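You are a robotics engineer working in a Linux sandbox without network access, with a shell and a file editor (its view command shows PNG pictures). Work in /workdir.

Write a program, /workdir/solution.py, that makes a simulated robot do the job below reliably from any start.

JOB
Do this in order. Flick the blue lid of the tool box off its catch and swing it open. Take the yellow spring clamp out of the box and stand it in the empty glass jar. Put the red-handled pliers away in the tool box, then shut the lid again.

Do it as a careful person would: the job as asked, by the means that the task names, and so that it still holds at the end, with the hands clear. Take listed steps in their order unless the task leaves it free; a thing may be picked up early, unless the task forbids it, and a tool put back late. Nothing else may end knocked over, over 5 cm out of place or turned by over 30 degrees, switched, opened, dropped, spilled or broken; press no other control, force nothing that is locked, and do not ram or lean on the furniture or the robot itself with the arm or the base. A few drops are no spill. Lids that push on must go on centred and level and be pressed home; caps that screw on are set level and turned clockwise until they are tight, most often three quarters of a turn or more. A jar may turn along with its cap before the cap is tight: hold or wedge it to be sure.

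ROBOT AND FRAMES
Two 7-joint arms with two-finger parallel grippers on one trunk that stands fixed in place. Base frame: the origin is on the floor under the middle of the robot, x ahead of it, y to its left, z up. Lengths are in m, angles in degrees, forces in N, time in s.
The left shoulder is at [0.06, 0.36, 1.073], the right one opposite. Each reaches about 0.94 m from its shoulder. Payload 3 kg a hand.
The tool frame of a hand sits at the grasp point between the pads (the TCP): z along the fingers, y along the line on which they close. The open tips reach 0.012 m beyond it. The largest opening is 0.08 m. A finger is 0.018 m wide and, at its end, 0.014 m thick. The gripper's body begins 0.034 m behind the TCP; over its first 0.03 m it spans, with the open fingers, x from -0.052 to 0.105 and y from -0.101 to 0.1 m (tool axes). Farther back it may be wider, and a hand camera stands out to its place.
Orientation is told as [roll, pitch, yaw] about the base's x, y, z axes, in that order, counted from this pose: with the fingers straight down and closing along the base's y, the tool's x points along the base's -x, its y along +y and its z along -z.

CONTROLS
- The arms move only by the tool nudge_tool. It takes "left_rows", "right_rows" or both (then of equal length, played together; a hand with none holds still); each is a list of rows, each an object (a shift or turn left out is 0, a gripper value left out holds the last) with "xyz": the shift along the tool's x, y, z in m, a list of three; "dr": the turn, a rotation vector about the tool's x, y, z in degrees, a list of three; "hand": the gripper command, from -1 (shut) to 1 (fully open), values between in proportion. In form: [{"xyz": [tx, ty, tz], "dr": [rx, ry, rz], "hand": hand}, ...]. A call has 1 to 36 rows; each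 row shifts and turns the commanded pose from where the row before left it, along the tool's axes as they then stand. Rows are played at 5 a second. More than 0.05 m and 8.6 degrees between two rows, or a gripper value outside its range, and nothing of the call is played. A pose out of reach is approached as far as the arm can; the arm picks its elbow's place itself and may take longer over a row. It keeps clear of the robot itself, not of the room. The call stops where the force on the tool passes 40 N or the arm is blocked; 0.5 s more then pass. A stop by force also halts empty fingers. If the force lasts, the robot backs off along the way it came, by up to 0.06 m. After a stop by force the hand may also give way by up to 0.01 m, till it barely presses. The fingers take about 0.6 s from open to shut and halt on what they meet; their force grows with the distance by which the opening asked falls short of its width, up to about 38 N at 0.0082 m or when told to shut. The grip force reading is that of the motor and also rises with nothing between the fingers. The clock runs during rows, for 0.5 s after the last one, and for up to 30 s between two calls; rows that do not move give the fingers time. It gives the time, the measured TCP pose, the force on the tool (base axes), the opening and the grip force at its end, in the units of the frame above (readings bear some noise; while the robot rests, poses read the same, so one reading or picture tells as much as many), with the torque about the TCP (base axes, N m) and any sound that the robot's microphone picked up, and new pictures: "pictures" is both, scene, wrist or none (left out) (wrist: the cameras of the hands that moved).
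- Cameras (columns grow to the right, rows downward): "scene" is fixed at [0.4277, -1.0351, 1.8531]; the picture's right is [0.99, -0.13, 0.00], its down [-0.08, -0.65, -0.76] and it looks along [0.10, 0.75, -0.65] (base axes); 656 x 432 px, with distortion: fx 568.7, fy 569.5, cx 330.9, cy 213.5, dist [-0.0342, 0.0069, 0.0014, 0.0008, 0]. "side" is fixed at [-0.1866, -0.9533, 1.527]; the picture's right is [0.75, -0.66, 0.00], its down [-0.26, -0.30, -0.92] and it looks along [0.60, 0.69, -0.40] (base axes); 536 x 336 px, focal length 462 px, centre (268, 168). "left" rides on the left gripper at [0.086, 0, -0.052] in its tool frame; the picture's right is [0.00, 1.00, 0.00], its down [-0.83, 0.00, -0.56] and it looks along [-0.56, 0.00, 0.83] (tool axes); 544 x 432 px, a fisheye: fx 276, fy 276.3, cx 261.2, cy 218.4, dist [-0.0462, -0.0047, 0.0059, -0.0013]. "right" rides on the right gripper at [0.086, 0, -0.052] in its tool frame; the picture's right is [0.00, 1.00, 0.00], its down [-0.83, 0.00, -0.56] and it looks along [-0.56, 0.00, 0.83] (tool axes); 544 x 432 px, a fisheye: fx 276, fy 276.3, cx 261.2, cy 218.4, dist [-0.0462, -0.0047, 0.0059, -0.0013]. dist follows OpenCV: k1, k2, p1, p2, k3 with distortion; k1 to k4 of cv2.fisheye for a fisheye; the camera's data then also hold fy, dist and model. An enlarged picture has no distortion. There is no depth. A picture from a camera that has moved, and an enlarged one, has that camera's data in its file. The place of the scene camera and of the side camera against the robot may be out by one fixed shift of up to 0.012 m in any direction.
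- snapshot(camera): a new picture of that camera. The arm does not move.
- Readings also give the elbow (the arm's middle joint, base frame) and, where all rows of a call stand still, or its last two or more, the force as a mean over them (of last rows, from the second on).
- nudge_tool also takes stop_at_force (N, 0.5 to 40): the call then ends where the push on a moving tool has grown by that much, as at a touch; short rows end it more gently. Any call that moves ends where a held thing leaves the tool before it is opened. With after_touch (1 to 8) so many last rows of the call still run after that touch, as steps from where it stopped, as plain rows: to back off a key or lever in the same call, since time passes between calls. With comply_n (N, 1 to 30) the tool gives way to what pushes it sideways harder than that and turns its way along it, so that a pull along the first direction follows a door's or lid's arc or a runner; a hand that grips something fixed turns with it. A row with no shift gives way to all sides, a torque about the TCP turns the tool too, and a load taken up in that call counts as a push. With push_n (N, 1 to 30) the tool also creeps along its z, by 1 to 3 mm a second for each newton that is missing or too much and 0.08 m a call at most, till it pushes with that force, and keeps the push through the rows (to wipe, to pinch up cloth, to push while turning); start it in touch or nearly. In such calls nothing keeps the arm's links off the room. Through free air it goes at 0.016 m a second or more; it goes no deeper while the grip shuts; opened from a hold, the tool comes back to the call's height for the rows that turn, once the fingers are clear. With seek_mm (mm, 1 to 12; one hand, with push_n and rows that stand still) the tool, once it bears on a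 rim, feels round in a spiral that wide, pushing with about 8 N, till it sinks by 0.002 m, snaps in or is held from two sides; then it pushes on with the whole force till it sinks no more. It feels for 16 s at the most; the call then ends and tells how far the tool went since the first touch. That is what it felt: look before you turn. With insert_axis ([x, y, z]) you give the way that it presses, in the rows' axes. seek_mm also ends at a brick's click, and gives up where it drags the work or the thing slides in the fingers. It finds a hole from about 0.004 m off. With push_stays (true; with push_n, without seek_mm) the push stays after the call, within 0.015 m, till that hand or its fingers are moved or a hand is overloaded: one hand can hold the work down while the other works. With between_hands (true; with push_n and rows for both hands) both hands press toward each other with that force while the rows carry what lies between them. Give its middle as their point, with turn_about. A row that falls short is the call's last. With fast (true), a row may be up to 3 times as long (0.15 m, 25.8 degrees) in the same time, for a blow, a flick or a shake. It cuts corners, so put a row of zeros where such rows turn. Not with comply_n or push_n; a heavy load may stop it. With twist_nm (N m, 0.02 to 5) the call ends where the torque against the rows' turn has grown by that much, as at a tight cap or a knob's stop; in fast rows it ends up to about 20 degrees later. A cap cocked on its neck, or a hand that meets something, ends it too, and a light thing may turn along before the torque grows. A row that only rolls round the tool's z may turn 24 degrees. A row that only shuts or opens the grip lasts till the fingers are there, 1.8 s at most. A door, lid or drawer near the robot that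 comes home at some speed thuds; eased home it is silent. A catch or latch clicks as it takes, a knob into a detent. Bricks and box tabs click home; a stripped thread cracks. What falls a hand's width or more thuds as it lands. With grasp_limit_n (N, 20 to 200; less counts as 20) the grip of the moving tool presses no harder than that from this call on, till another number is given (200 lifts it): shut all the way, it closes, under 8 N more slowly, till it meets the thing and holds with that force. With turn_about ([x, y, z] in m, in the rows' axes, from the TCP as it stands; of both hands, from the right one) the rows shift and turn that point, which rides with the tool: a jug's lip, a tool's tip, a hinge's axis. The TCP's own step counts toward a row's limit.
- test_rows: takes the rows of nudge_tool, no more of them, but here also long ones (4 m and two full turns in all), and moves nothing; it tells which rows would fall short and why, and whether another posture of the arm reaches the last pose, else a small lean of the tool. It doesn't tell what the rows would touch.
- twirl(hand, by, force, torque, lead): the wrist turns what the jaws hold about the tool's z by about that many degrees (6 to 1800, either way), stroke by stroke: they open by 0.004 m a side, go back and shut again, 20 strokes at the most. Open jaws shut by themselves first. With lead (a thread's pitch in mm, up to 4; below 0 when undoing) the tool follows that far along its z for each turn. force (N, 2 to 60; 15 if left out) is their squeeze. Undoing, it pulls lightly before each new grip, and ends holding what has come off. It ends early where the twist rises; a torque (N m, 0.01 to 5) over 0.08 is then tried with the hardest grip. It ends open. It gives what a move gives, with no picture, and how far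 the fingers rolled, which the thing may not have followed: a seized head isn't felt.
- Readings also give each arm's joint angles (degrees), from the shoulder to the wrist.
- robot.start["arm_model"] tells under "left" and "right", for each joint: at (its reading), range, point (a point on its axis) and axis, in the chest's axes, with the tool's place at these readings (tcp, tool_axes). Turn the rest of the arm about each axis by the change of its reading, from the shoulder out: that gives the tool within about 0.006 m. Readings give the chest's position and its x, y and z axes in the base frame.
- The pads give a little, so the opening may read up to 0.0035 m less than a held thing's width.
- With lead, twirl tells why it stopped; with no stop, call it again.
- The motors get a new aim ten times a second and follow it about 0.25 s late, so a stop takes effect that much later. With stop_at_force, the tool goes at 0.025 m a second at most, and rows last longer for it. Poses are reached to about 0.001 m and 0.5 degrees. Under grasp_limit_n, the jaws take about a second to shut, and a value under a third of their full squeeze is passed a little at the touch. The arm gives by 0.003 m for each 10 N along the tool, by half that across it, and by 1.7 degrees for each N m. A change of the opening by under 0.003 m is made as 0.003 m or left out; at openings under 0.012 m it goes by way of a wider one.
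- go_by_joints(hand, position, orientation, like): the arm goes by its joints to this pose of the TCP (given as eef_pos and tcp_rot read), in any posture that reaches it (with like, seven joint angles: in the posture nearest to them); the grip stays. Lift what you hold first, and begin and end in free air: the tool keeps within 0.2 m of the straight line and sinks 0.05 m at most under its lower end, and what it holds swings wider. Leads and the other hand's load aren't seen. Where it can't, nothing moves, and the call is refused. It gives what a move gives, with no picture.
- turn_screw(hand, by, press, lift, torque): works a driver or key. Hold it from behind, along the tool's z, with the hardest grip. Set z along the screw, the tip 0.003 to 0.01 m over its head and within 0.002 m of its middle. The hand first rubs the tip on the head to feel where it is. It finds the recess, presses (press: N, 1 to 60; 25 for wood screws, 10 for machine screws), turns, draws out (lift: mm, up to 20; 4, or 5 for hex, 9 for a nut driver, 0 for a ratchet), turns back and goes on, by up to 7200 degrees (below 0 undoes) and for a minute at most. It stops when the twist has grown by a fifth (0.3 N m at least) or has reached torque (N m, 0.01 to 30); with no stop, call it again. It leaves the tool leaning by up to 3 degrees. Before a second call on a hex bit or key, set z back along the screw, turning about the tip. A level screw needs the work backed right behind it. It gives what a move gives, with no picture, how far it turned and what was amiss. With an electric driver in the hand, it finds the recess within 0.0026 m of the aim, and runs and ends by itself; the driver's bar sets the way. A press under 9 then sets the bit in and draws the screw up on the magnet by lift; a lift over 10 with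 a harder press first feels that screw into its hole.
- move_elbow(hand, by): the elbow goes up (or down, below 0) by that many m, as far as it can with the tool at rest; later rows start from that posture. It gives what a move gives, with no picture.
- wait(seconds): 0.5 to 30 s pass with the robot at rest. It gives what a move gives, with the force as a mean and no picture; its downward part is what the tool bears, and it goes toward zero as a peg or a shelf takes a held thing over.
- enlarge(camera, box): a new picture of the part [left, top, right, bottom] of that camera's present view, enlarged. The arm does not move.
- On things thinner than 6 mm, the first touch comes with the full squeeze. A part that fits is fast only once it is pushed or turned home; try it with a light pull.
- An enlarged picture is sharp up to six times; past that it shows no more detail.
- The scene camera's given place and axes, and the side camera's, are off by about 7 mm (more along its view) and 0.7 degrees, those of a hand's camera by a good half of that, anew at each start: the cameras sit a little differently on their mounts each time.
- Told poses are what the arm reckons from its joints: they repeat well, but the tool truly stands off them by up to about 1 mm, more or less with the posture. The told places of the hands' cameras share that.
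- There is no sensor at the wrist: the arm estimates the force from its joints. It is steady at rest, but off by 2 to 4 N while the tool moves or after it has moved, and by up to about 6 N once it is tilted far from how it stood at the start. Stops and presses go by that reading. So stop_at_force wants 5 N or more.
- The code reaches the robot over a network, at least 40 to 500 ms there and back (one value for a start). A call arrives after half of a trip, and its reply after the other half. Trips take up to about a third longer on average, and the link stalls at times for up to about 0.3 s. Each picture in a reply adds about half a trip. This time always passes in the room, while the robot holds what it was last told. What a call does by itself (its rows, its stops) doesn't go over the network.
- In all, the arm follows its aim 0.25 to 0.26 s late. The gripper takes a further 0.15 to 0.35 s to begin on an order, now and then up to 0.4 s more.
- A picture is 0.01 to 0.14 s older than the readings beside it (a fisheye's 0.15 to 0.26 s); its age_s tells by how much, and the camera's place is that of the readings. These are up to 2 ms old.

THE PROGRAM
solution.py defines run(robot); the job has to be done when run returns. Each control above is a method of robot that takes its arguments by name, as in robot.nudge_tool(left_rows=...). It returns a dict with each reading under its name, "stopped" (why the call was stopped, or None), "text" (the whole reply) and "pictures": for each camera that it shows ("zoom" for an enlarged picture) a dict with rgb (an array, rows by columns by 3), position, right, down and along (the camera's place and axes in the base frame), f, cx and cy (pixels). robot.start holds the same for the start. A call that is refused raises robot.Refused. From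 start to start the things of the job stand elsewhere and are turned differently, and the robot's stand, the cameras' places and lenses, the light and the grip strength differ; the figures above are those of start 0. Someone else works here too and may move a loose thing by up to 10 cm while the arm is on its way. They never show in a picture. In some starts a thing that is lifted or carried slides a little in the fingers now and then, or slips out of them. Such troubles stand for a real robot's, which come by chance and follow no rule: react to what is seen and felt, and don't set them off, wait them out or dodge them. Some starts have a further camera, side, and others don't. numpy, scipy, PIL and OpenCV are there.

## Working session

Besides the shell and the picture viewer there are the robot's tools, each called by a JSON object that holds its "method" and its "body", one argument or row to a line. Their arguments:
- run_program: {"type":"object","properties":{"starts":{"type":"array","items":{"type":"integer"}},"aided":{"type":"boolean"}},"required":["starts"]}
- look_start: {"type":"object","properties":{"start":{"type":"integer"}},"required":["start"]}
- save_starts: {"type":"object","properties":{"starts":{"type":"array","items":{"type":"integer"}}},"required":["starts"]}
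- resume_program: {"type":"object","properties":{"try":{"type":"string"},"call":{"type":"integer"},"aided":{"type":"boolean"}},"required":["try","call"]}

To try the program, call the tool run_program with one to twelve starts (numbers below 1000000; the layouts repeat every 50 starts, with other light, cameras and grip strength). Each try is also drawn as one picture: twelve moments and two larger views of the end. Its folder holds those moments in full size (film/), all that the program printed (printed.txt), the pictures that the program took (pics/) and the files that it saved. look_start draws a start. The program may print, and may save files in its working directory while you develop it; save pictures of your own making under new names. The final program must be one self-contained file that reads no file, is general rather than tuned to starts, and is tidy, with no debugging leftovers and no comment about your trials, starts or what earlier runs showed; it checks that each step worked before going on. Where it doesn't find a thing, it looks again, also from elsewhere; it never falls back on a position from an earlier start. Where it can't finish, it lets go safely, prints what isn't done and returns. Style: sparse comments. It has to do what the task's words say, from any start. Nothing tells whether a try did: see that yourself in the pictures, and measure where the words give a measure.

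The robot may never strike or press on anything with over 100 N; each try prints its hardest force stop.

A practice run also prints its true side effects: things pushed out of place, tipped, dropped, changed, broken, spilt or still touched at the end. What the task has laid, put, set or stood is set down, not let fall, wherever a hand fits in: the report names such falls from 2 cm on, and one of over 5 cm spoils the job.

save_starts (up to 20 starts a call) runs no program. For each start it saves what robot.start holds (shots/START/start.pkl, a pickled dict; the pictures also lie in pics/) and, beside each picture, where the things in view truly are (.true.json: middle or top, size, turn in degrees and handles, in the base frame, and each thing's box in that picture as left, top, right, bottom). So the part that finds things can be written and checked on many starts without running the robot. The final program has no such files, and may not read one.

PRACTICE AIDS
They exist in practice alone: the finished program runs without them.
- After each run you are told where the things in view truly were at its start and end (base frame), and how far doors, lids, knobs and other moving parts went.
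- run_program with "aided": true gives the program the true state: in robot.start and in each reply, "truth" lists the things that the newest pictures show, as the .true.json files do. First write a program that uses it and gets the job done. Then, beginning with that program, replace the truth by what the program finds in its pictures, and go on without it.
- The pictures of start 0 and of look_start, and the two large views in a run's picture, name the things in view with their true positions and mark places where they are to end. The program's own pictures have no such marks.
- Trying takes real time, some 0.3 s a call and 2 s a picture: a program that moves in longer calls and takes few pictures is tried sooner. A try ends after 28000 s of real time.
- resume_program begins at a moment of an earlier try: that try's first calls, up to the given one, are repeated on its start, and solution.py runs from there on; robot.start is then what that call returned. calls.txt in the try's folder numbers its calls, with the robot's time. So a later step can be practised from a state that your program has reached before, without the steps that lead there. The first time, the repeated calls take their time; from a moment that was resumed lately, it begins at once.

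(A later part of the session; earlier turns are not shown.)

```bash
cd /workdir && cat src/60_job.py
```

```text
# ---------------------------------------------------------------- the job

FACING = np.array([[0.0, 0.0, 1.0], [0.0, -1.0, 0.0], [1.0, 0.0, 0.0]])
FLIPPED = np.diag([1.0, -1.0, -1.0])
AJAR, HALF_OPEN = 2.2, 60.0
LID_ROOM = -0.014
AT_LID = {"touch": ("box",), "skip": ("lid",)}
# The hand's pitch with the lid shut and with it open, and how little each pair is liked.
PITCHES = {(shut, wide): abs(shut) / 10 + abs(wide - 47) / 25 for shut in (0, -15, -28) for wide in (16, 31, 47, 63)}
# Lifted by its handles, the clamp sags to about this angle.
CLAMP_SAG = 25.0
# Set down at such a slant, a tool swivels flat between the pads.
SLANTS = (0, -10, 10, -20, 20)
# Places along the counter to look down from; 0 is over the box.
STATIONS = (-0.38, -0.52, -0.26, 0.0, 0.38, 0.26, 0.5)


def hand_pose(thing, seat):
    """The hand's pose that brings a thing, seated so in it, to the pose given."""
    axes = thing[1] @ seat[1].T
    return thing[0] - axes @ seat[0], axes


def tips_below(lean):
    return 0.012 * np.cos(np.radians(lean)) + 0.009 * abs(np.sin(np.radians(lean)))


def same_place(a, b):
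    return np.linalg.norm(a[:2] - b[:2]) < 0.008 and abs(wrap(a[2] - b[2])) < 5


def spots_on(where, xs, ys):
    return place(where, lattice(np.arange(*xs, 0.004), np.arange(*ys, 0.004), [0]))[:, :2]


class Job:
    def __init__(self, robot):
        self.robot = robot
        readings = dict(robot.start)
        self.hands = [Hand(robot, readings, side) for side in HANDS]
        self.planner = Planner(self.hands)
        self.room = self.box = self.home = self.jar = None
        self.lid = 0.0
        self.clamp_taken = self.pliers_laid = False
        self.look_first = {CLAMP: 0.0, PLIERS: 0.38}
        self.pushes_made = []

    # -- moving about

    def holder(self):
        return next((hand for hand in self.hands if hand.held), None)

    def reach(self, ways, hand=None, **options):
        """Brings a hand to the start of the best of the ways, with the other arm out of the way."""
        hand = hand or self.holder() or self.planner.best_hand(ways, **options)
        for other in self.hands:
            if other is not hand:
                self.park(other)
        hand.parked = False
        way = self.planner.bring(hand, ways, **options)
        if "opening" in options:
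            hand.set_opening(options["opening"])
        return hand, way

    def park(self, hand):
        if hand.parked:
            return
        side = 1 if hand.side == "left" else -1
        ways = [Way([(spot, rot("z", yaw) @ FINGERS_DOWN)], -8 * np.linalg.norm(spot[:2] - self.box[:2]))
                for spot in lattice([0.34, 0.42, 0.5], side * np.array([0.2, 0.3, 0.4]), [1.2, 1.33])
                for yaw in (-45, 0, 45)]
        self.planner.bring(hand, ways)
        hand.parked = True

    # -- looking

    def note_room(self, where):
        self.room = np.array(where)
        for name, blocks in (("counter", COUNTER), ("furniture", FURNITURE)):
            self.planner.put(name, blocks, pose_at(where, np.zeros(3), np.eye(3)))

    def note_box(self, where, lid):
        self.box, self.lid = np.array(where), lid
        self.planner.put("box", BOX_WALLS, pose_at(where, np.zeros(3), np.eye(3)))
        self.planner.put("lid", LID, pose_at(where, HINGE, rot("y", lid)))

    def note_jar(self, spot, blocks=JAR):
        self.jar = spot
        self.planner.put("jar", blocks, pose_at([*spot, self.room[2]], np.zeros(3), np.eye(3)))

    def counter_spots(self):
        spots = spots_on(self.room, (-0.19, 0.14), (-0.76, 0.76))
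        return spots[(np.abs(local(self.box, at_height(spots, 0))[:, :2]) > [0.108, 0.2]).any(1)]

    def see_box(self, hand, *looks):
        """Takes the box's place from a new picture; each look is a set of edges with a lid angle."""
        view = hand.look()
        for reach, (edges, lid) in itertools.product((0.028, 0.11), looks):
            where, angle, agree = fit_box(view, self.box, lid, edges, reach)
            if agree > 0.42:
                self.note_box(where, angle)
                return view
        raise Trouble("the tool box does not look as it should")

    def see_jar(self, view):
        spots = self.counter_spots()
        spots = spots[self.planner.distances(at_height(spots, 0.85), ("box", "furniture")) > 0.03]
        if self.jar is not None:
            spots = spots[np.linalg.norm(spots - self.jar, axis=1) < 0.16]
        spot, match = find_jar(view, spots, 0.004)
        return spot if match > 0.03 else None

    def see_tool(self, view, tool, floor, yaw=None):
        spots = spots_on(self.box, (-0.095, 0.095), (-0.19, 0.19)) if floor == BOX_FLOOR else self.counter_spots()
        steep = unit(view.position - at_height(spots, floor))[:, 2] > 0.3
        where, match = find_lying(view, tool, floor, spots[steep], yaw)
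        if match < 0.5 or local(self.room, [*where[:2], 0])[0] < COUNTER[0][0]:
            return None, 0.0
        return where, match

    def see_held(self, hand):
        view = hand.look()
        seat, match = find_held(view, hand.held, hand.pose(), hand.seat)
        if match > 0.35:
            seat, match = fit_held(view, hand.held, hand.pose(), (seat, hand.seat))
        if match < 0.35:
            name = hand.held.name
            hand.move(shifted(hand.aim, 0.03 * UP))
            self.lay_on_counter(hand)
            raise Trouble(f"the {name} sat askew in the fingers")
        hand.seat = seat
        return view

    def look_into_box(self, hand=None):
        ways = [Way([pose_at(self.box, [-0.005, 0, z], rot("y", -lean) @ FINGERS_DOWN)], lean / 20 + 10 * abs(z - 1.06))
                for z in (1.04, 1.06, 1.09) for lean in (0, 15)]
        hand, _ = self.reach(ways, hand)
        return self.see_box(hand, (FROM_ABOVE, WIDE_OPEN))

    def look_at_counter(self, y):
        """A picture of this station along the counter, or None if no hand gets there."""
        ways = []
        for x, yaw, lean in itertools.product((-0.12, -0.06), span(90, 45), (0, 20, 40)):
            pointing = pose_at(self.room, [x, y, TABLE_Z], rot("z", yaw) @ rot("y", -lean) @ FINGERS_DOWN)
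            ways.append(Way([backed(pointing, 0.3)], abs(yaw) / 60 + lean / 30))
        try:
            return self.reach(ways)[0].look()
        except OutOfReach:
            return None

    def locate_jar(self):
        self.jar = None
        self.planner.put("jar", JAR_UNSEEN, pose_at(self.room, np.zeros(3), np.eye(3)))
        for view in filter(None, map(self.look_at_counter, filter(None, STATIONS))):
            spot = self.see_jar(view)
            if spot is not None:
                return self.note_jar(spot)
        raise Trouble("the jar cannot be found")

    def locate(self, tool, hand=None):
        """Where the tool lies, and on which floor; a doubtful sighting has to wait for a better one."""
        first = self.look_first[tool] if abs(self.look_first[tool]) > 0.2 else 0.0
        where, match, floor = None, 0.0, None
        for y in sorted(STATIONS, key=lambda station: abs(station - first)):
            view = self.look_at_counter(y) if y else self.look_into_box(hand)
            floors = () if view is None else (TABLE_Z,) if y else (BOX_FLOOR, TABLE_Z)
            sightings = [(*self.see_tool(view, tool, z), z) for z in floors]
            where, match, floor = max([(where, match, floor), *sightings], key=lambda sighting: sighting[1])
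            if match > 0.68:
                break
        if where is None:
            raise Trouble(f"the {tool.name} cannot be found")
        self.look_first[tool] = local(self.room, [*where[:2], 0])[1]
        return where, floor

    def survey(self):
        for turn in (0, 35, -70, 35):
            for hand in self.hands if turn else ():
                hand.move((hand.aim[0], rot("z", turn) @ hand.aim[1]))
            views = [hand.look() for hand in self.hands]
            where, match = find_shut_box(views)
            if match > 0.3:
                break
        else:
            raise Trouble("the tool box is not in sight")
        self.note_room(where)
        self.note_box(where, 0.0)
        spot = self.see_jar(views[0])
        if spot is None:
            self.locate_jar()
        else:
            self.note_jar(spot)

    # -- the lid

    def facing(self, x, z, pitch=0.0):
        return pose_at(self.box, [x, 0, z], rot("y", pitch) @ FACING)

    def front_pose(self):
        return self.facing(-0.19, 0.965)

    def flick_poses(self):
        return [self.facing(-0.135, 0.885), self.facing(-0.114, 0.885), self.facing(-0.112, 0.975)]

    def tab_pose(self, angle, pitches, off=0.0, where=None):
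        """The pose that pinches the tab by its ends with the lid at this angle, or stands so far off it."""
        axes = rot("y", pitches[0] + (pitches[1] - pitches[0]) * angle / WIDE_OPEN) @ FACING
        point = on_lid(TAB - [off, 0, 0], angle) - axes @ [-0.0055, 0, 0.008]
        return pose_at(self.box if where is None else where, point, axes)

    def over_lid_pose(self, pitches):
        return shifted(self.tab_pose(WIDE_OPEN, pitches, 0.025), rot("z", self.box[2]) @ [-0.055, 0, 0])

    def swing_poses(self, start, end, pitches, low_place, high_place):
        """The tab's arc; the box is slid from one place to the other while the lid is low."""
        slide = high_place - low_place
        return [self.tab_pose(angle, pitches, where=low_place + slide * np.clip((angle - 3) / 9, 0, 1))
                for angle in np.linspace(start, end, 36)]

    def roomy_place(self):
        """Where the box has to stand for its lid to open without meeting what is behind it."""
        pull = min(0.0, LID_ROOM - local(self.room, [*self.box[:2], 0])[0])
        return np.append(place(self.box, [pull, 0, 0])[:2], self.box[2])

    def home_place(self):
        return self.box + np.append(np.clip(self.home[:2] - self.box[:2], -0.03, 0.03), 0)

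    def opening_poses(self, pitches):
        return self.swing_poses(AJAR, WIDE_OPEN - 1, pitches, self.box, self.roomy_place())

    def closing_poses(self, pitches):
        return self.swing_poses(self.lid, 3, pitches, self.home_place(), self.box)

    def see_front(self, hand):
        self.see_box(hand, (FROM_FRONT, 1.0), (FROM_ABOVE, WIDE_OPEN))

    def latched(self, hand):
        return self.lid < hand.shut_lid_angle + AJAR / 2

    def face_box(self, to_open=False):
        """Looks at the catch from in front; if to open it, from a posture that will do for flick and swing."""
        for _ in range(3):
            before, flick = self.box, [self.front_pose(), *self.flick_poses()]
            if to_open:
                ways = [Way(flick + self.opening_poses(pitches), cost) for pitches, cost in PITCHES.items()]
                ways.append(Way(flick, 8.0))
            else:
                ways = [Way(flick[:1])] + [Way([self.facing(-0.165, 0.955, pitch)], 1.0) for pitch in (0, -15, -28)]
            hand, _ = self.reach(ways, opening=0.0, **AT_LID)
            self.see_front(hand)
            if np.linalg.norm(self.box[:2] - before[:2]) < 0.03:
                break
        return hand

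    def flick(self, hand, stroke):
        before, under, above = self.flick_poses()
        hand.move(before, step=0.02)
        hand.move(under, step=0.005)
        with hand.leaving_by(self.facing(-0.146, 0.93), self.front_pose()):
            rise = under[1].T @ (above[0] - under[0])
            count = round(np.linalg.norm(rise) / stroke)
            hand.aim = above
            hand.play([{"xyz": (rise / count).tolist()}] * count, fast=True)
            hand.follow([self.facing(-0.1145, 0.958), self.facing(-0.116, 0.93)], step=0.005, stop_at_force=15)
        self.see_front(hand)

    @contextmanager
    def pinching_tab(self, hand, angle, pitches):
        hand.move(self.tab_pose(angle, pitches, 0.025))
        try:
            hand.feel(self.tab_pose(angle, pitches), 10)
            if not 0.066 < hand.grip(0.0) < 0.074:
                raise Trouble("the fingers missed the lid's tab")
            yield
        finally:
            hand.grip(FULL_OPENING)
            hand.follow([shifted(hand.aim, 0.025 * unit(hand.aim[0] - place(self.box, HINGE)))], step=0.01)

    def raise_lid(self):
        ways = [Way([self.tab_pose(AJAR, pitches, 0.045), *self.opening_poses(pitches), self.over_lid_pose(pitches)],
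                    cost, pitches) for pitches, cost in PITCHES.items()]
        hand, way = self.reach(ways, opening=FULL_OPENING, **AT_LID)
        self.see_box(hand, (FROM_FRONT, AJAR))
        with self.pinching_tab(hand, AJAR, way.note):
            hand.check(hand.follow(self.opening_poses(way.note), step=0.02))
            self.note_box(self.roomy_place(), WIDE_OPEN)
        hand.move(self.over_lid_pose(way.note))
        self.see_box(hand, (OVER_OPEN_LID, WIDE_OPEN))

    def open_lid(self):
        self.note_box(self.box, 0.0)
        hand = self.face_box(to_open=True)
        if self.home is None:
            self.home = self.box
            self.lid = hand.shut_lid_angle = np.clip(self.lid, -0.6, 0.6)
            if np.linalg.norm(self.box[:2] - self.room[:2]) < 0.03:
                self.note_room(self.box)
        for stroke in (0.045, 0.09, 0.09):
            if self.latched(hand):
                self.flick(hand, stroke)
        if self.latched(hand):
            raise Trouble("the lid stays on its catch")
        if self.lid < HALF_OPEN:
            self.raise_lid()

    def lower_lid(self):
        ways = [Way([self.over_lid_pose(pitches), *self.closing_poses(pitches)], cost, pitches)
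                for pitches, cost in PITCHES.items()]
        hand, way = self.reach(ways, opening=FULL_OPENING, **AT_LID)
        self.see_box(hand, (OVER_OPEN_LID, WIDE_OPEN))
        with self.pinching_tab(hand, self.lid, way.note):
            hand.check(hand.follow(self.closing_poses(way.note), step=0.02))
            self.note_box(self.home_place(), AJAR)
            for angle in (1.5, 0.5, -0.5, -1.3, -2.1):
                if hand.heard("click") or hand.follow([self.tab_pose(angle, way.note)], step=0.002):
                    break
            hand.follow([self.tab_pose(0.5, way.note)], step=0.002)

    def press_lid(self):
        ways = [Way([self.facing(-0.07, z, pitch) for z in (1.06, 0.99)], (90 - pitch) / 30)
                for pitch in (45, 60, 75, 90)]
        hand, way = self.reach(ways, opening=0.0, touch=("lid",))
        with hand.leaving_by(way.poses[0]):
            hand.follow(way.poses[1:], step=0.003, stop_at_force=35)

    def shut_lid(self):
        try:
            if self.lid > HALF_OPEN:
                self.lower_lid()
            else:
                self.press_lid()
        finally:
            self.note_box(self.box, AJAR)
            hand = self.face_box()
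        if not self.latched(hand):
            raise Trouble("the lid has not latched")

    # -- taking and leaving things

    def grasp_ways(self, tool, where, floor):
        sides, skews = ((0,), (0,)) if tool is CLAMP else ((0, 180), (0, -10, 10))
        slants = [*itertools.product(skews, span(20, 5)), *itertools.product((0,), (-44, -36, -28, 28, 36, 44))]
        ways = []
        for side, (skew, lean), more in itertools.product(sides, slants, (0, 15)):
            flat = rot("z", where[2] + skew)
            axes, raised = (flat @ rot("y", angle) @ rot("z", side) @ FLIPPED
                            for angle in (lean, lean + np.copysign(more, lean)))
            grasp = np.array([*where[:2], floor + max(tips_below(lean) + 0.002, tool.thickness / 2 + 0.0045)]), axes
            hanging = rot("z", where[2]) @ rot("y", CLAMP_SAG if tool is CLAMP else 0)
            seat = axes.T @ UP * (floor + tool.thickness / 2 - grasp[0][2]), axes.T @ hanging
            # The clamp's handles flare: the fingers come down where it is narrower and slide back.
            landing = shifted(grasp, flat[:, 0] * (0.007 if tool is CLAMP else 0.0))
            ways.append(Way([backed((grasp[0], raised), 0.14), shifted(grasp, 0.05 * UP), landing, grasp],
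                            (abs(lean) + abs(skew) + more / 3) / 6 + (side != sides[-1]), seat))
        return ways

    def free_spots(self, tool):
        """Places on the counter with room round them, each with how little it is liked."""
        for x, y in itertools.product((-0.11, -0.05), (-0.6, -0.46, -0.32, 0.35, 0.42)):
            spot = place(self.room, [x, y, TABLE_Z])
            room = self.planner.distances(spot, ("jar",))
            if room > 0.085:
                yield spot[:2], 20 * (tool is CLAMP and y > 0) + 4 * (y < 0) + 4 * (room < 0.12) + (x < -0.1)

    def push_ways(self, tool, where, floor):
        """Ways to slide a tool toward free room with the shut fingers."""
        middle = place(where, [0.03 if tool is CLAMP else 0, 0, 0])[:2]
        spots = [self.box[:2]] if floor == BOX_FLOOR else [spot for spot, _ in self.free_spots(tool)]
        straight = min(at_height(spots - middle, 0), key=np.linalg.norm)
        along = rot("z", self.room[2])[:, 1]
        routes = [(straight, 0), ((straight @ along) * along, 1), (straight / 3, 4)]
        ways = []
        for push, (shift, detour) in itertools.product(tool.pushes, routes):
            x, y, heading, cost = push
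            askew = 0 if heading is None else abs(wrap(np.degrees(np.arctan2(shift[1], shift[0])) - where[2] - heading))
            if askew > 65 or np.linalg.norm(shift) < 0.008:
                continue
            shift = unit(shift) * min(np.linalg.norm(shift) + 0.01, 0.11)
            cost += detour + askew / 30 + 2 * self.pushes_made.count(push)
            for yaw, lean in itertools.product(range(0, 360, 18), span(48, 12)):
                axes = rot("z", self.room[2] + yaw) @ rot("y", lean) @ FINGERS_DOWN
                start = place(where, [x, y, floor + tips_below(lean) + 0.002]), axes
                end = shifted(start, shift)
                ways.append(Way([backed(start, 0.16), backed(start, 0.12), shifted(start, 0.035 * UP), start, end,
                                 shifted(end, 0.035 * UP), backed(end, 0.14)], cost + abs(lean) / 10, push))
        return ways

    def hover(self, tool, where, floor, ways_to, hand, opening):
        """Comes down over the tool in two stages, following it if it has been moved."""
        for _ in range(5):
            chosen, way = self.reach(ways_to(where), hand, opening=opening)
            planned, (where, _) = where, self.see_tool(chosen.look(), tool, floor)
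            if where is None:
                raise Trouble(f"the {tool.name} went out of sight")
            if same_place(planned, where):
                chosen.move(carried(way.poses[1], planned, where))
                close, _ = self.see_tool(chosen.look(), tool, floor, where[2])
                if close is not None and same_place(where, close):
                    way.poses = [carried(pose, planned, close) for pose in way.poses]
                    return chosen, way
                chosen.move(way.poses[0])
        raise Trouble(f"the {tool.name} would not stay put")

    def take(self, tool, where, floor, hand):
        hand, way = self.hover(tool, where, floor, lambda seen: self.grasp_ways(tool, seen, floor), hand, FULL_OPENING)
        top, low, landing, grasp = way.poses
        with hand.leaving_by(low, top):
            hand.move(shifted(landing, 0.028 * UP), step=0.015)
            if hand.feel(landing, 12) > 0.005:
                raise Trouble(f"the fingers landed on the {tool.name}")
            if tool is CLAMP:
                hand.follow([grasp], step=0.003)
            hand.grip(*tool.closing)
            if not hand.grips_something() or abs(hand.opening() - tool.width) > 0.007:
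                hand.grip(FULL_OPENING)
                raise Trouble(f"the fingers missed the {tool.name}")
            hand.held, hand.seat = tool, way.note
        self.see_held(hand)
        return hand

    def push_aside(self, tool, where, floor):
        hand, way = self.hover(tool, where, floor, lambda seen: self.push_ways(tool, seen, floor), None, 0.0)
        self.pushes_made.append(way.note)
        above, start, end, *out = way.poses[2:]
        hand.move(above, step=0.015)
        on_top = hand.feel(start, 6) > 0.004
        force = {"push_n": 6, "insert_axis": (-UP @ start[1]).tolist()} if on_top else {"stop_at_force": 15}
        hand.follow([shifted(hand.aim, end[0] - start[0])], step=0.005, **force)
        hand.aim = hand.pose()
        hand.move(*(shifted(pose, (hand.aim[0] - end[0]) * [1, 1, 0]) for pose in out), step=0.015)

    def pick_up(self, tool, hand=None):
        """Finds the tool and takes it, first making room round it if need be; None for pliers that are put away."""
        for _ in range(4):
            where, floor = self.locate(tool, hand)
            put_away = tool is PLIERS and floor == BOX_FLOOR
            if put_away and self.pliers_laid:
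                return None
            try:
                return self.take(tool, where, floor, hand)
            except OutOfReach:
                if put_away:
                    return None
                self.push_aside(tool, where, floor)
        raise Trouble(f"no hand fits round the {tool.name}")

    def lay_down(self, hand, way):
        top, down = way.poses
        with hand.leaving_by(top):
            left = hand.feel(shifted(down, -0.003 * UP), 9)
            hand.check(None)
            if left > 0.02:
                raise Trouble(f"the {hand.held.name} met something on the way down")
            hand.release(hand.opening() + 0.016)

    def lay_on_counter(self, hand):
        ways = []
        for (spot, cost), yaw, slant in itertools.product(self.free_spots(hand.held), range(0, 360, 30), SLANTS):
            lying = np.append(spot, TABLE_Z + hand.held.thickness / 2), rot("z", self.room[2] + yaw) @ rot("y", slant)
            down = hand_pose(lying, hand.seat)
            ways.append(Way([shifted(down, 0.14 * UP), down], cost + abs(slant) / 3))
        way = self.reach(ways, hand)[1]
        self.look_first[hand.held] = local(self.room, way.poses[1][0])[1]
        self.lay_down(hand, way)

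    # -- the clamp

    def over_jar(self, seat, heading, tip_z):
        axes = rot("z", heading) @ STANDING
        return hand_pose((np.array([*self.jar, tip_z]) - axes @ CLAMP_TIP, axes), seat)

    def jar_ways(self, seat):
        ways = []
        for heading, side in itertools.product(self.room[2] + span(120, 15), (-1, 1)):
            watch = pose_at([*self.jar, heading], [0.0, 0.125 * side, 1.1], rot("y", -25) @ FINGERS_DOWN)
            down = [self.over_jar(seat, heading, z) for z in (JAR_RIM + 0.02, JAR_FLOOR + 0.008)]
            ways.append(Way([watch, *down, shifted(down[1], rot("z", heading) @ [-0.05, 0, 0])], 0, heading))
        return ways

    def clamp_stands(self):
        ways = [Way([pose_at([*self.jar, heading], [-0.07, 0, 1.03], rot("y", -55) @ FINGERS_DOWN)])
                for heading in self.room[2] + span(60, 15)]
        return standing_match(self.reach(ways)[0].look(), self.jar) > 0.2

    def take_clamp(self):
        hand = self.planner.best_hand(self.jar_ways((np.zeros(3), rot("y", -CLAMP_SAG) @ FLIPPED)), skip=("jar",))
        self.pick_up(CLAMP, hand)
        self.clamp_taken = True
        hand.check(hand.follow([shifted(hand.aim, (1.08 - hand.aim[0][2]) * UP)], step=0.02))
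        hand.aim = hand.pose()
        return hand

    def dip(self, hand, heading):
        """Lowers the pads into the mouth; False if the clamp or the jar is not where it should be."""
        def at(height):
            return self.over_jar(hand.seat, heading, JAR_RIM + height)

        hand.move(at(0.025), step=0.02, turn=5)
        if jar_has_moved(self.see_held(hand), self.jar):
            return False
        hand.move(at(0.01))
        left = hand.feel(at(-0.008), 8)
        hand.check(None)
        return left < 0.004 and not jar_has_moved(self.see_held(hand), self.jar) and apart(hand.aim, at(-0.008)) < 0.012

    def aim_at_jar(self, hand):
        """Brings the clamp's pads into the jar's mouth; gives the hand's heading."""
        for _ in range(6):
            heading = self.reach(self.jar_ways(hand.seat), hand, skip=("jar",))[1].note
            before, spot = self.jar, self.see_jar(self.see_held(hand))
            if spot is None:
                self.locate_jar()
                continue
            self.note_jar(spot)
            if np.linalg.norm(spot - before) < 0.02:
                if self.dip(hand, heading):
                    return heading
                hand.move(shifted(hand.aim, 0.05 * UP))
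        raise Trouble("the clamp cannot be lined up with the jar")

    def stand_clamp(self, hand, heading):
        above, mouth, through, deep = (self.over_jar(hand.seat, heading, z)
                                       for z in (JAR_RIM + 0.02, JAR_RIM - 0.012, 0.86, JAR_FLOOR + 0.011))
        left = hand.feel(through, 8, by=[mouth])
        hand.check(None)
        if left > 0.008:
            hand.move(above, step=0.01)
            raise Trouble("the clamp does not go into the jar")
        # Its handles are wider than the mouth: squeezed, and then taken higher, they let it down till it bears.
        hand.grip(0.0)
        hand.feel(deep, 8)
        hand.release(FULL_OPENING)
        with hand.leaving_by(shifted(deep, rot("z", heading) @ [-0.055, 0, 0.014])):
            for _ in range(3):
                hand.follow([shifted(deep, 0.018 * UP)], step=0.006)
                hand.grip(0.0)
                left = hand.feel(shifted(deep, -0.001 * UP), 7)
                hand.release(FULL_OPENING)
                if left > 0.0025:
                    break
        self.note_jar(self.jar, JAR + CLAMP_IN_JAR)
        with hand.leaving_by(shifted(hand.aim, 0.12 * UP)):
            if standing_match(hand.look(), self.jar) < 0.2:
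                raise Trouble("the clamp does not stand in the jar")

    def move_clamp(self):
        if self.jar is None:
            self.locate_jar()
        hand = self.holder()
        if hand is None and self.clamp_taken and self.clamp_stands():
            return self.note_jar(self.jar, JAR + CLAMP_IN_JAR)
        hand = hand or self.take_clamp()
        self.stand_clamp(hand, self.aim_at_jar(hand))

    # -- the pliers

    def stowing_ways(self, seat):
        """The hand fits the box only when turned well across it."""
        ways = []
        turns = [turn + half for turn in (-50, -42, -34, 34, 42, 50) for half in (0, 180)]
        for turn, x, slant in itertools.product(turns, span(0.028, 0.004), SLANTS):
            lying = pose_at(self.box, [x, 0, BOX_FLOOR + PLIERS.thickness / 2], rot("z", turn) @ rot("y", slant))
            down = hand_pose(lying, seat)
            ways.append(Way([shifted(down, 0.19 * UP), down], abs(slant) / 3))
        return ways

    def stowing_hand(self):
        """The hand that has to take the pliers, if only one reaches into the box."""
        options = self.planner.rank(self.stowing_ways((np.zeros(3), FLIPPED)), self.hands, skip=("other arm",))
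        able = {hand for _, hand, _ in options}
        return able.pop() if len(able) == 1 else None

    def aim_at_box(self, hand):
        """Brings the pliers over their place in the box; None if the hand won't fit as they sit in it."""
        self.look_into_box(hand)
        for _ in range(3):
            try:
                way = self.reach(self.stowing_ways(hand.seat), hand, margin=0.005)[1]
            except OutOfReach:
                break
            before = hand.seat
            self.see_held(hand)
            if apart(before, hand.seat) < 0.016:
                return way
        return None

    def stow_pliers(self):
        for _ in range(3):
            hand = self.holder() or self.pick_up(PLIERS, self.stowing_hand())
            if hand is None:
                return
            way = self.aim_at_box(hand)
            if way is None:
                self.lay_on_counter(hand)
                continue
            self.lay_down(hand, way)
            self.pliers_laid = True
            if self.see_tool(hand.look(), PLIERS, BOX_FLOOR)[0] is not None:
                return
        raise Trouble("the pliers cannot be brought into the box")

    # -- ending

    def let_go(self):
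        hand = self.holder()
        with suppress(Trouble):
            if hand:
                self.lay_on_counter(hand)
        if hand and hand.held:
            hand.feel(shifted(hand.aim, (TABLE_Z + 0.012 - hand.aim[0][2]) * UP), 8)
            hand.release(FULL_OPENING)
            hand.follow([backed(hand.aim, 0.12)], step=0.015, stop_at_force=15)

    def stand_clear(self):
        for hand in self.hands if self.box is not None else ():
            with suppress(Trouble):
                self.park(hand)


def attempt(name, step):
    for _ in range(6):
        try:
            step()
            return True
        except Trouble as trouble:
            print(f"Trying to {name}: {trouble}.")
    return False


def run(robot):
    job = Job(robot)
    steps = [("find the tool box and the jar", job.survey), ("open the lid", job.open_lid),
             ("stand the clamp in the jar", job.move_clamp), ("put the pliers in the box", job.stow_pliers),
             ("shut the lid", job.shut_lid)]
    while steps and attempt(*steps[0]):
        steps.pop(0)
    job.let_go()
    job.stand_clear()
    print("Not done: " + ", ".join(name for name, _ in steps) + "." if steps else "Done.")
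```

```bash
cd /workdir && ls dev && cat dev/fake.py dev/fuzz.py dev/hooks.py dev/build.sh dev/fakeall.sh dev/tr.sh dev/drags.py dev/resume_head.py; ls runs | tail -20
```

```text
base0.py
boxcal.py
boxcheck.py
boxdata.py
build.sh
calib.py
cam.py
clampcal.py
clampdata.py
drags.py
e1.py
e10.py
e11.py
e12.py
e13.py
e14.py
e15.py
e16.py
e2.py
e3.py
e4.py
e5.py
e6.py
e7.py
e8.py
e9.py
env.py
fake.py
fakeall.sh
fuzz.py
held.py
heldcheck.py
hooks.py
jarcheck.py
jardata.py
kin.py
lay.py
logs.py
mont.py
mounts.pkl
pleval.py
plheld.py
refind.py
resume_head.py
sub.py
summ.py
survey.py
tr.sh
x1.py
x_drag.py
x_slant.py
exec(open('/workdir/dev/env.py').read())
import traceback
def truth(s):
    d={}
    for f in glob.glob(f'/workdir/shots/{s}/pics/*.true.json'):
        for t in json.load(open(f))['things']: d[t['name']]=t
    return d
class Fake:
    class Refused(Exception): pass
    def __init__(s,n,verbose):
        s.start=start(n); T=truth(n); s.v=verbose
        s.arm={h:Arm(s.start,h) for h in HANDS}; s.q={h:np.array(s.start[h+'_joint angles']) for h in HANDS}
        s.aim={h:(np.array(s.start[h+'_eef_pos']),rot('xyz',s.start[h+'_tcp_rot'])@FINGERS_DOWN) for h in HANDS}
        s.op={h:0.08 for h in HANDS}; s.calls=0; s.jcalls=0; s.rows=0
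        ax=T['tool box lid']['axis']; yaw=np.degrees(np.arctan2(-ax[0],ax[1])); c=place([*T['tool box lid']['pivot'][:2],yaw],[-0.106,0,0])
        s.box=np.array([*c[:2],yaw]); s.lid=0; s.jar=np.array(T['preserving jar']['centre'][:2])
        p=T['pliers']; s.pl=np.array([*place([*p['centre'][:2],p['yaw']],[0.004,0.007,0])[:2],p['yaw']]); s.step=''; s.trace=[]; s.cl=np.array([*place(s.box,[0.016,0,0])[:2],s.box[2]+180])
    def reply(s):
        r={'stopped':None,'text':'','pictures':s.start['pictures']}
        for h in HANDS:
            p,R,_=s.arm[h].forward(s.q[h]); r[h+'_eef_pos']=p[0]; r[h+'_tcp_rot']=Rotation.from_matrix(R[0]@FINGERS_DOWN).as_euler('xyz',degrees=True)
            r[h+'_joint angles']=s.q[h]; r[h+'_opening']=s.op[h]; r[h+'_ft_force']=[0,0,0]; r[h+'_finger_force']=38
        return r
    def snapshot(s,camera): return s.reply()
    def nudge_tool(s,**k):
        h='left' if 'left_rows' in k else 'right'; s.calls+=1
        assert 1<=len(k[h+'_rows'])<=36
        for row in k[h+'_rows']:
            p,R=s.aim[h]; d=np.array(row.get('xyz',[0,0,0.])); w=np.array(row.get('dr',[0,0,0.])); s.rows+=1
            m=3 if k.get('fast') else 1
            assert np.linalg.norm(d)<=0.05*m and np.linalg.norm(w)<=8.6*m
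            s.aim[h]=(p+R@d,R@rotvec(w))
            q,ok=s.arm[h].solve(*s.aim[h],s.q[h],10); s.q[h]=q[0]; s.trace.append((h,q[0]))
            if not ok[0] and s.v: print('   SHORT',s.step,h,s.aim[h][0],q[0].round())
            if 'hand' in row:
                s.op[h]=(row['hand']+1)*0.04
                if s.op[h]<0.01:
                    l=local(s.box,s.aim[h][0])
                    if abs(l[1])<0.01 and (l[0]>-0.125) and l[2]>0.94: s.op[h]=0.07
                    elif l[2]<0.85: s.op[h]=0.046
                    elif l[2]<1.0 and np.linalg.norm(s.aim[h][0][:2]-s.jar)<0.02: s.op[h]=0.054
        if not ok[0]: s.aim[h]=tuple(x[0] for x in s.arm[h].forward(s.q[h])[:2]); s.notes.append('SHORT')
        if k.get('fast'): s.lid=2.4
        return s.reply()
    def go_by_joints(s,hand,position,orientation,like):
        s.calls+=1; s.jcalls+=1
        s.aim[hand]=(np.array(position),rot('xyz',orientation)@FINGERS_DOWN)
        q,ok=s.arm[hand].solve(*s.aim[hand],np.array(like),20); assert ok[0]; s.q[hand]=q[0]; s.trace.append((hand,q[0]))
        return s.reply()
R=None
find_mount=lambda p,o:(np.zeros(6),1)
find_shut_box=lambda v:(R.box+[0.005,0.005,1],1)
def fit_box(view,where,angle,edges,reach):
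    if edges is OVER_OPEN_LID or edges is FROM_ABOVE: return where,105,1
    return R.box,(0 if R.step=='shut_lid' else R.lid),1
find_jar=lambda v,t,s:(R.jar,1)
def find_lying(view,tool,floor,spots,yaw=None):
    if tool is CLAMP: return R.cl,1
    return R.pl,1
find_held=lambda view,tool,pose,guess:(guess,1)
fit_held=lambda view,tool,pose,guesses:(guesses[0],1)
jar_has_moved=lambda v,j:False
_aside=Job.push_aside
def aside(self,tool,where,floor):
    _aside(self,tool,where,floor); w=R.way
    new=np.array([*(where[:2]+0.92*(w.poses[4][0]-w.poses[2][0])[:2]),where[2]]); R.notes.append('DRAG')
    if tool is CLAMP: R.cl=new
    else: R.pl=new
Job.push_aside=aside
_lay=Job.lay_down
def lay(self,hand,way):
    seat=hand.seat; _lay(self,hand,way); p,A=way.poses[1]; x=(A@seat[1])[:,0]
    if np.abs(local(self.box,p)[1])>0.2:
        R.pl=np.array([*(p+A@seat[0])[:2],np.degrees(np.arctan2(x[1],x[0]))]); R.notes.append('STAGE')
Job.lay_down=lay
standing_match=lambda v,j:1
_hover=Job.hover
def hover(self,tool,*a):
    h,w=_hover(self,tool,*a); R.way=w; R.notes.append(f'({tool.name[0]} lean {np.degrees(np.arccos(min(1,-w.poses[2][1][2,2]))):.0f} cost {w.cost:.1f})'); return h,w
Job.hover=hover
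_pt=Job.pinching_tab
def pt(self,hand,angle,pitches):
    R.notes.append(str(pitches).replace(' ','')); return _pt(self,hand,angle,pitches)
Job.pinching_tab=pt
_ch=Planner.rank
def ch(self,ways,hands,*a,**k):
    try: out=_ch(self,ways,hands,*a,**k)
    except OutOfReach:
        if R.v: print('  plan',R.step,len(ways),[h.side for h in hands],None)
        raise
    o=out[0]
    if R.v: print('  plan',R.step,len(ways),[h.side for h in hands],(o[1].side,o[2].round(),o[0].note if not isinstance(o[0].note,tuple) else '',o[0].poses[-1][0]))
    if len(hands)==2: R.notes.append(o[1].side[0])
    return out
Planner.rank=ch
_tr=Planner.travel
def tr(self,*a):
    ok=_tr(self,*a)
    if not ok: R.notes.append('NOROUTE')
    return ok
Planner.travel=tr
def go(n,verbose=False):
    global R
    R=Fake(n,verbose); R.notes=[]; t=time.time()
    try:
        job=Job(R)
        for name in ('survey','open_lid','move_clamp','stow_pliers','shut_lid'):
            R.step=name; j=R.jcalls; getattr(job,name)(); R.notes.append(f'{name[:5]}:{R.jcalls-j}')
        for h in job.hands: job.park(h)
        res='ok'
    except Trouble as e:
        res=f'FAIL {R.step} {e}'
        if verbose: traceback.print_exc()
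    print(n,res,'calls',R.calls,'rows',R.rows,' '.join(R.notes),round(time.time()-t),'s',flush=True)
if __name__=='__main__':
    a=[int(x) for x in sys.argv[1:] if x!='v']
    for n in a: go(n,'v' in sys.argv)
__name__='x'
exec(open('/workdir/dev/fake.py').read())
def outline_pts(tool): return lattice(np.linspace(-0.088,0.085,8) if tool is PLIERS else np.linspace(-0.046,0.108,8),[-0.026,0,0.026] if tool is PLIERS else [-0.042,0,0.042],[0.83])
def fuzz(seed,kind):
    global R
    rng=np.random.default_rng(seed); n=int(rng.integers(50))
    R=Fake(n,False); R.notes=[]; t=time.time(); job=Job(R); R.step='survey'; job.survey()
    job.note_room(R.box); job.note_box(R.box,105.0); job.home=job.box; R.box=job.roomy_place(); job.note_box(R.box,105.0)
    tool=PLIERS if kind in('pl','front') else CLAMP
    for _ in range(10000):
        if kind=='pl': l=[rng.uniform(-0.17,0.12),rng.uniform(0.2,0.32) if rng.random()<0.7 else rng.uniform(0.32,0.62),rng.uniform(0,360)]
        elif kind=='front': l=[rng.uniform(-0.18,-0.12),rng.uniform(-0.1,0.25),rng.uniform(0,360)]
        elif kind=='in': l=[rng.uniform(-0.06,0.06),rng.uniform(-0.14,0.14),180+rng.uniform(-45,45)]
        else: l=[rng.uniform(-0.17,0.1),rng.uniform(-0.6,-0.2),rng.uniform(0,360)]
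        w=np.array([*place(R.box,[l[0],l[1],0])[:2],R.box[2]+l[2]]); P=place(w,outline_pts(tool)); L=local(R.box,P)
        inside=(np.abs(L[:,:2])<[0.11,0.2]).all(1)
        if job.planner.distances(P,('box','furniture','jar')).min()>0.002 and (inside.all() if kind=='in' else not inside.any()): break
    if tool is PLIERS: R.pl=w; job.note_jar(job.jar,JAR+CLAMP_IN_JAR)
    else: R.cl=w
    floor=BOX_FLOOR if kind=='in' else TABLE_Z
    job.locate=lambda tool,hand=None:((R.pl if tool is PLIERS else R.cl),floor)
    try:
        if tool is PLIERS:
            R.step='stow_pliers'; job.stow_pliers()
        else:
            R.step='move_clamp'; job.move_clamp()
        res='ok'
    except Trouble as e: res=f'FAIL {e}'
    print(kind,seed,n,np.round(l,3),res,' '.join(R.notes),round(time.time()-t),'s',flush=True)
for seed in range(int(sys.argv[2]),int(sys.argv[3])): fuzz(seed,sys.argv[1])


# ================= DEV HOOKS
import pickle, time, traceback
np.set_printoptions(precision=4, suppress=True, linewidth=220)
_log = []
_out = print
_tracefile = open("trace.txt", "w")
def print(*a):
    if str(a[0]).startswith(("Trying", "Not done", "Done")): _out(f"[{_state.get('calls')}]", *a)
    _out(" ".join(map(str, a)).replace("np.float64", "").replace("np.float32", "").replace("array", ""), file=_tracefile, flush=True)
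_state = {"n": 0, "last": None, "robot": None}
_NAMES = ("tool box", "tool box lid", "preserving jar", "pliers", "spring clamp")
def _truth(r):
    return {t["name"]: t for t in r.get("truth") or [] if t["name"] in _NAMES and "centre" in t}
_seen = {}
def _brief(T):
    out = []
    for k, v in T.items():
        line = f"{k.split()[-1]}: {v['centre']} " + " ".join(f"{a[:4]}={v[a]}" for a in ("yaw", "tilt", "now", "foot_top_z") if a in v)
        if _seen.get(k) != line: out.append(line)
        _seen[k] = line
    return "; ".join(out)
class _Spy:
    def __init__(s, robot):
        s._r = robot; s.start = robot.start; s.Refused = robot.Refused; s.calls = 0
    def __getattr__(s, name):
        f = getattr(s._r, name)
        def g(**k):
            r = f(**k); s.calls += 1; _state['calls'] = s.calls
            h = k.get("hand") or k.get("camera") or ("left" if "left_rows" in k else "right")
            _state["last"] = r
            if name in ("snapshot", "enlarge"):
                print(f"[{s.calls}] look {h}", _brief(_truth(r)))
            else:
                extra = [l for l in r["text"].split("\n") if not l.startswith(("left", "right", "chest", "clock"))]
                print(f"[{s.calls}] {name[:5]} {h} t={r['clock']}", r[h + "_eef_pos"], r[h + "_tcp_rot"], "F", r[h + "_ft_force"], "op", r[h + "_opening"], r[h + "_finger_force"], "q", [round(x) for x in r[h + "_joint angles"]], *extra)
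            return r
        return g
def _wrap_finder(name):
    f = globals()[name]
    def g(view, *a):
        out = f(view, *a)
        if not isinstance(view, list) and hasattr(view, "tag"):
            _log.append((name, view.tag, [x.name if isinstance(x, Tool) else x for x in a], out))
        print("   >", name, getattr(view, "tag", ""), [x.name for x in a if isinstance(x, Tool)], out if name not in ("find_held", "fit_held") else (out[0][0], Rotation.from_matrix(out[0][1] @ FLIPPED).as_euler("YZX", degrees=True), out[1]))
        return out
    globals()[name] = g
for _n in ("find_shut_box", "fit_box", "find_jar", "find_lying", "find_held", "fit_held", "jar_has_moved", "standing_match"):
    _wrap_finder(_n)
_look = Hand.look
def _look2(self):
    v = _look(self); _state["n"] += 1; v.tag = _state["n"]
    r = _state["last"]; p = dict(r["pictures"][self.side]); p["rgb"] = cv2.imencode(".png", p["rgb"])[1]
    _log.append(("view", v.tag, dict(picture=p, mount=self.mount, pose=self.pose(), opening=self.opening(), truth=_truth(r), side=self.side)))
    return v
Hand.look = _look2
def _trace(cls, name):
    f = getattr(cls, name)
    def g(self, *a, **k):
        t = time.process_time()
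        if cls is Job: print("==", name)
        out = f(self, *a, **k)
        if name == "travel": print("   travel", a[0].side, a[2].round(), out)
        return out
    setattr(cls, name, g)
_trace(Planner, "travel")
for _n in dir(Job):
    if _n in ("open_lid", "flick", "raise_lid", "lower_lid", "press_lid", "shut_lid", "take_clamp", "move_clamp", "aim_at_jar", "stand_clamp", "clamp_stands", "stow_pliers", "aim_at_box", "push_aside", "hover", "locate", "locate_jar", "lay_on_counter", "lay_down", "survey", "let_go"):
        _trace(Job, _n)
_run = run
def run(robot):
    try:
        _run(_Spy(robot))
    except Exception:
        _out(traceback.format_exc().strip().split("\n")[-1]); print(traceback.format_exc())
    finally:
        pickle.dump(_log, open("log.pkl", "wb"))
#!/bin/bash
cd /workdir
cat src/[0-8]*.py > solution.py
if [ "$1" != final ]; then cat dev/hooks.py >> solution.py; [ -n "$1" ] && cat "$1" >> solution.py; fi
python -c "import ast;ast.parse(open('solution.py').read())" && wc -l solution.py
export OMP_NUM_THREADS=1 OPENBLAS_NUM_THREADS=1; cd /workdir
python dev/fake.py $(seq 1 2 49) > /tmp/a.txt 2>&1 &  python dev/fake.py $(seq 0 2 49) > /tmp/b.txt 2>&1; wait; cat /tmp/a.txt /tmp/b.txt | cut -c1-220
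#!/bin/bash
# tr.sh run from to
grep -v '^  File\|^    [a-z_~^]\|^Traceback' /workdir/runs/$1/trace.txt | awk -v a="${2:-0}" -v b="${3:-9999}" '{ if (match($0,/^\[[0-9]+\]/)) n=substr($0,2,RLENGTH-2)+0; if (n>=a && n<=b) print }' | sed -e 's/; the commanded pose is now the measured one//; s/  */ /g; s/ (the readings are from after the stop)//' | cut -c1-${W:-260}
exec(open('/workdir/dev/env.py').read())
import re
num=lambda s:[float(x) for x in re.findall(r'-?\d+\.?\d*(?:e-?\d+)?',s)]
for run in sys.argv[1:]:
    L=open(f'/workdir/runs/{run}/trace.txt').read().split('\n')
    for i,l in enumerate(L):
        if l!='== push_aside': continue
        j=next(k for k in range(i+1,len(L)) if L[k].startswith(('== locate','Trying','== stow')))
        seen=[k for k in range(i,j) if 'find_lying' in L[k]]
        if not seen: continue
        f=lambda l:num(l.split('((')[1])
        w=np.array(f(L[seen[-1]])[:3]); mv=[L[k] for k in range(seen[-1],j) if 'nudge' in L[k]]
        if len(mv)<4: print(run,'no drag'); continue
        P=[num(m.split('t=')[1]) for m in mv]; a,b=P[1],P[-2]
        nxt=next((f(L[k]) for k in range(j,len(L)) if 'find_lying' in L[k] and '((' in L[k] and f(L[k])[3]>0.5),None)
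        print(run[-7:],mv[1].split()[0],'press',local(w,a[1:4]).round(3),'rot',np.round(a[4:7]),'to',local(w,b[1:4]).round(3),'moved',nxt and local(w,[*nxt[:2],0])[:2].round(3),nxt and round(wrap(nxt[2]-w[2])),nxt and round(nxt[3],2))
def _resumed(robot):
    r = robot.wait(seconds=0.5)
    for k, v in r.items():
        if k != "pictures": robot.start[k] = v
    pics = {}
    for h in HANDS: pics[h] = robot.snapshot(camera=h)["pictures"][h]
    robot.start["pictures"] = pics
    return Job(robot)
037_start36
037_start37
037_start38
038_start39
038_start40
038_start41
038_start42
038_start44
038_start46
038_start47
038_start48
038_start49
042_start52
042_start62
042_start68
042_start69
042_start83
042_start87
042_start93
042_start95
```

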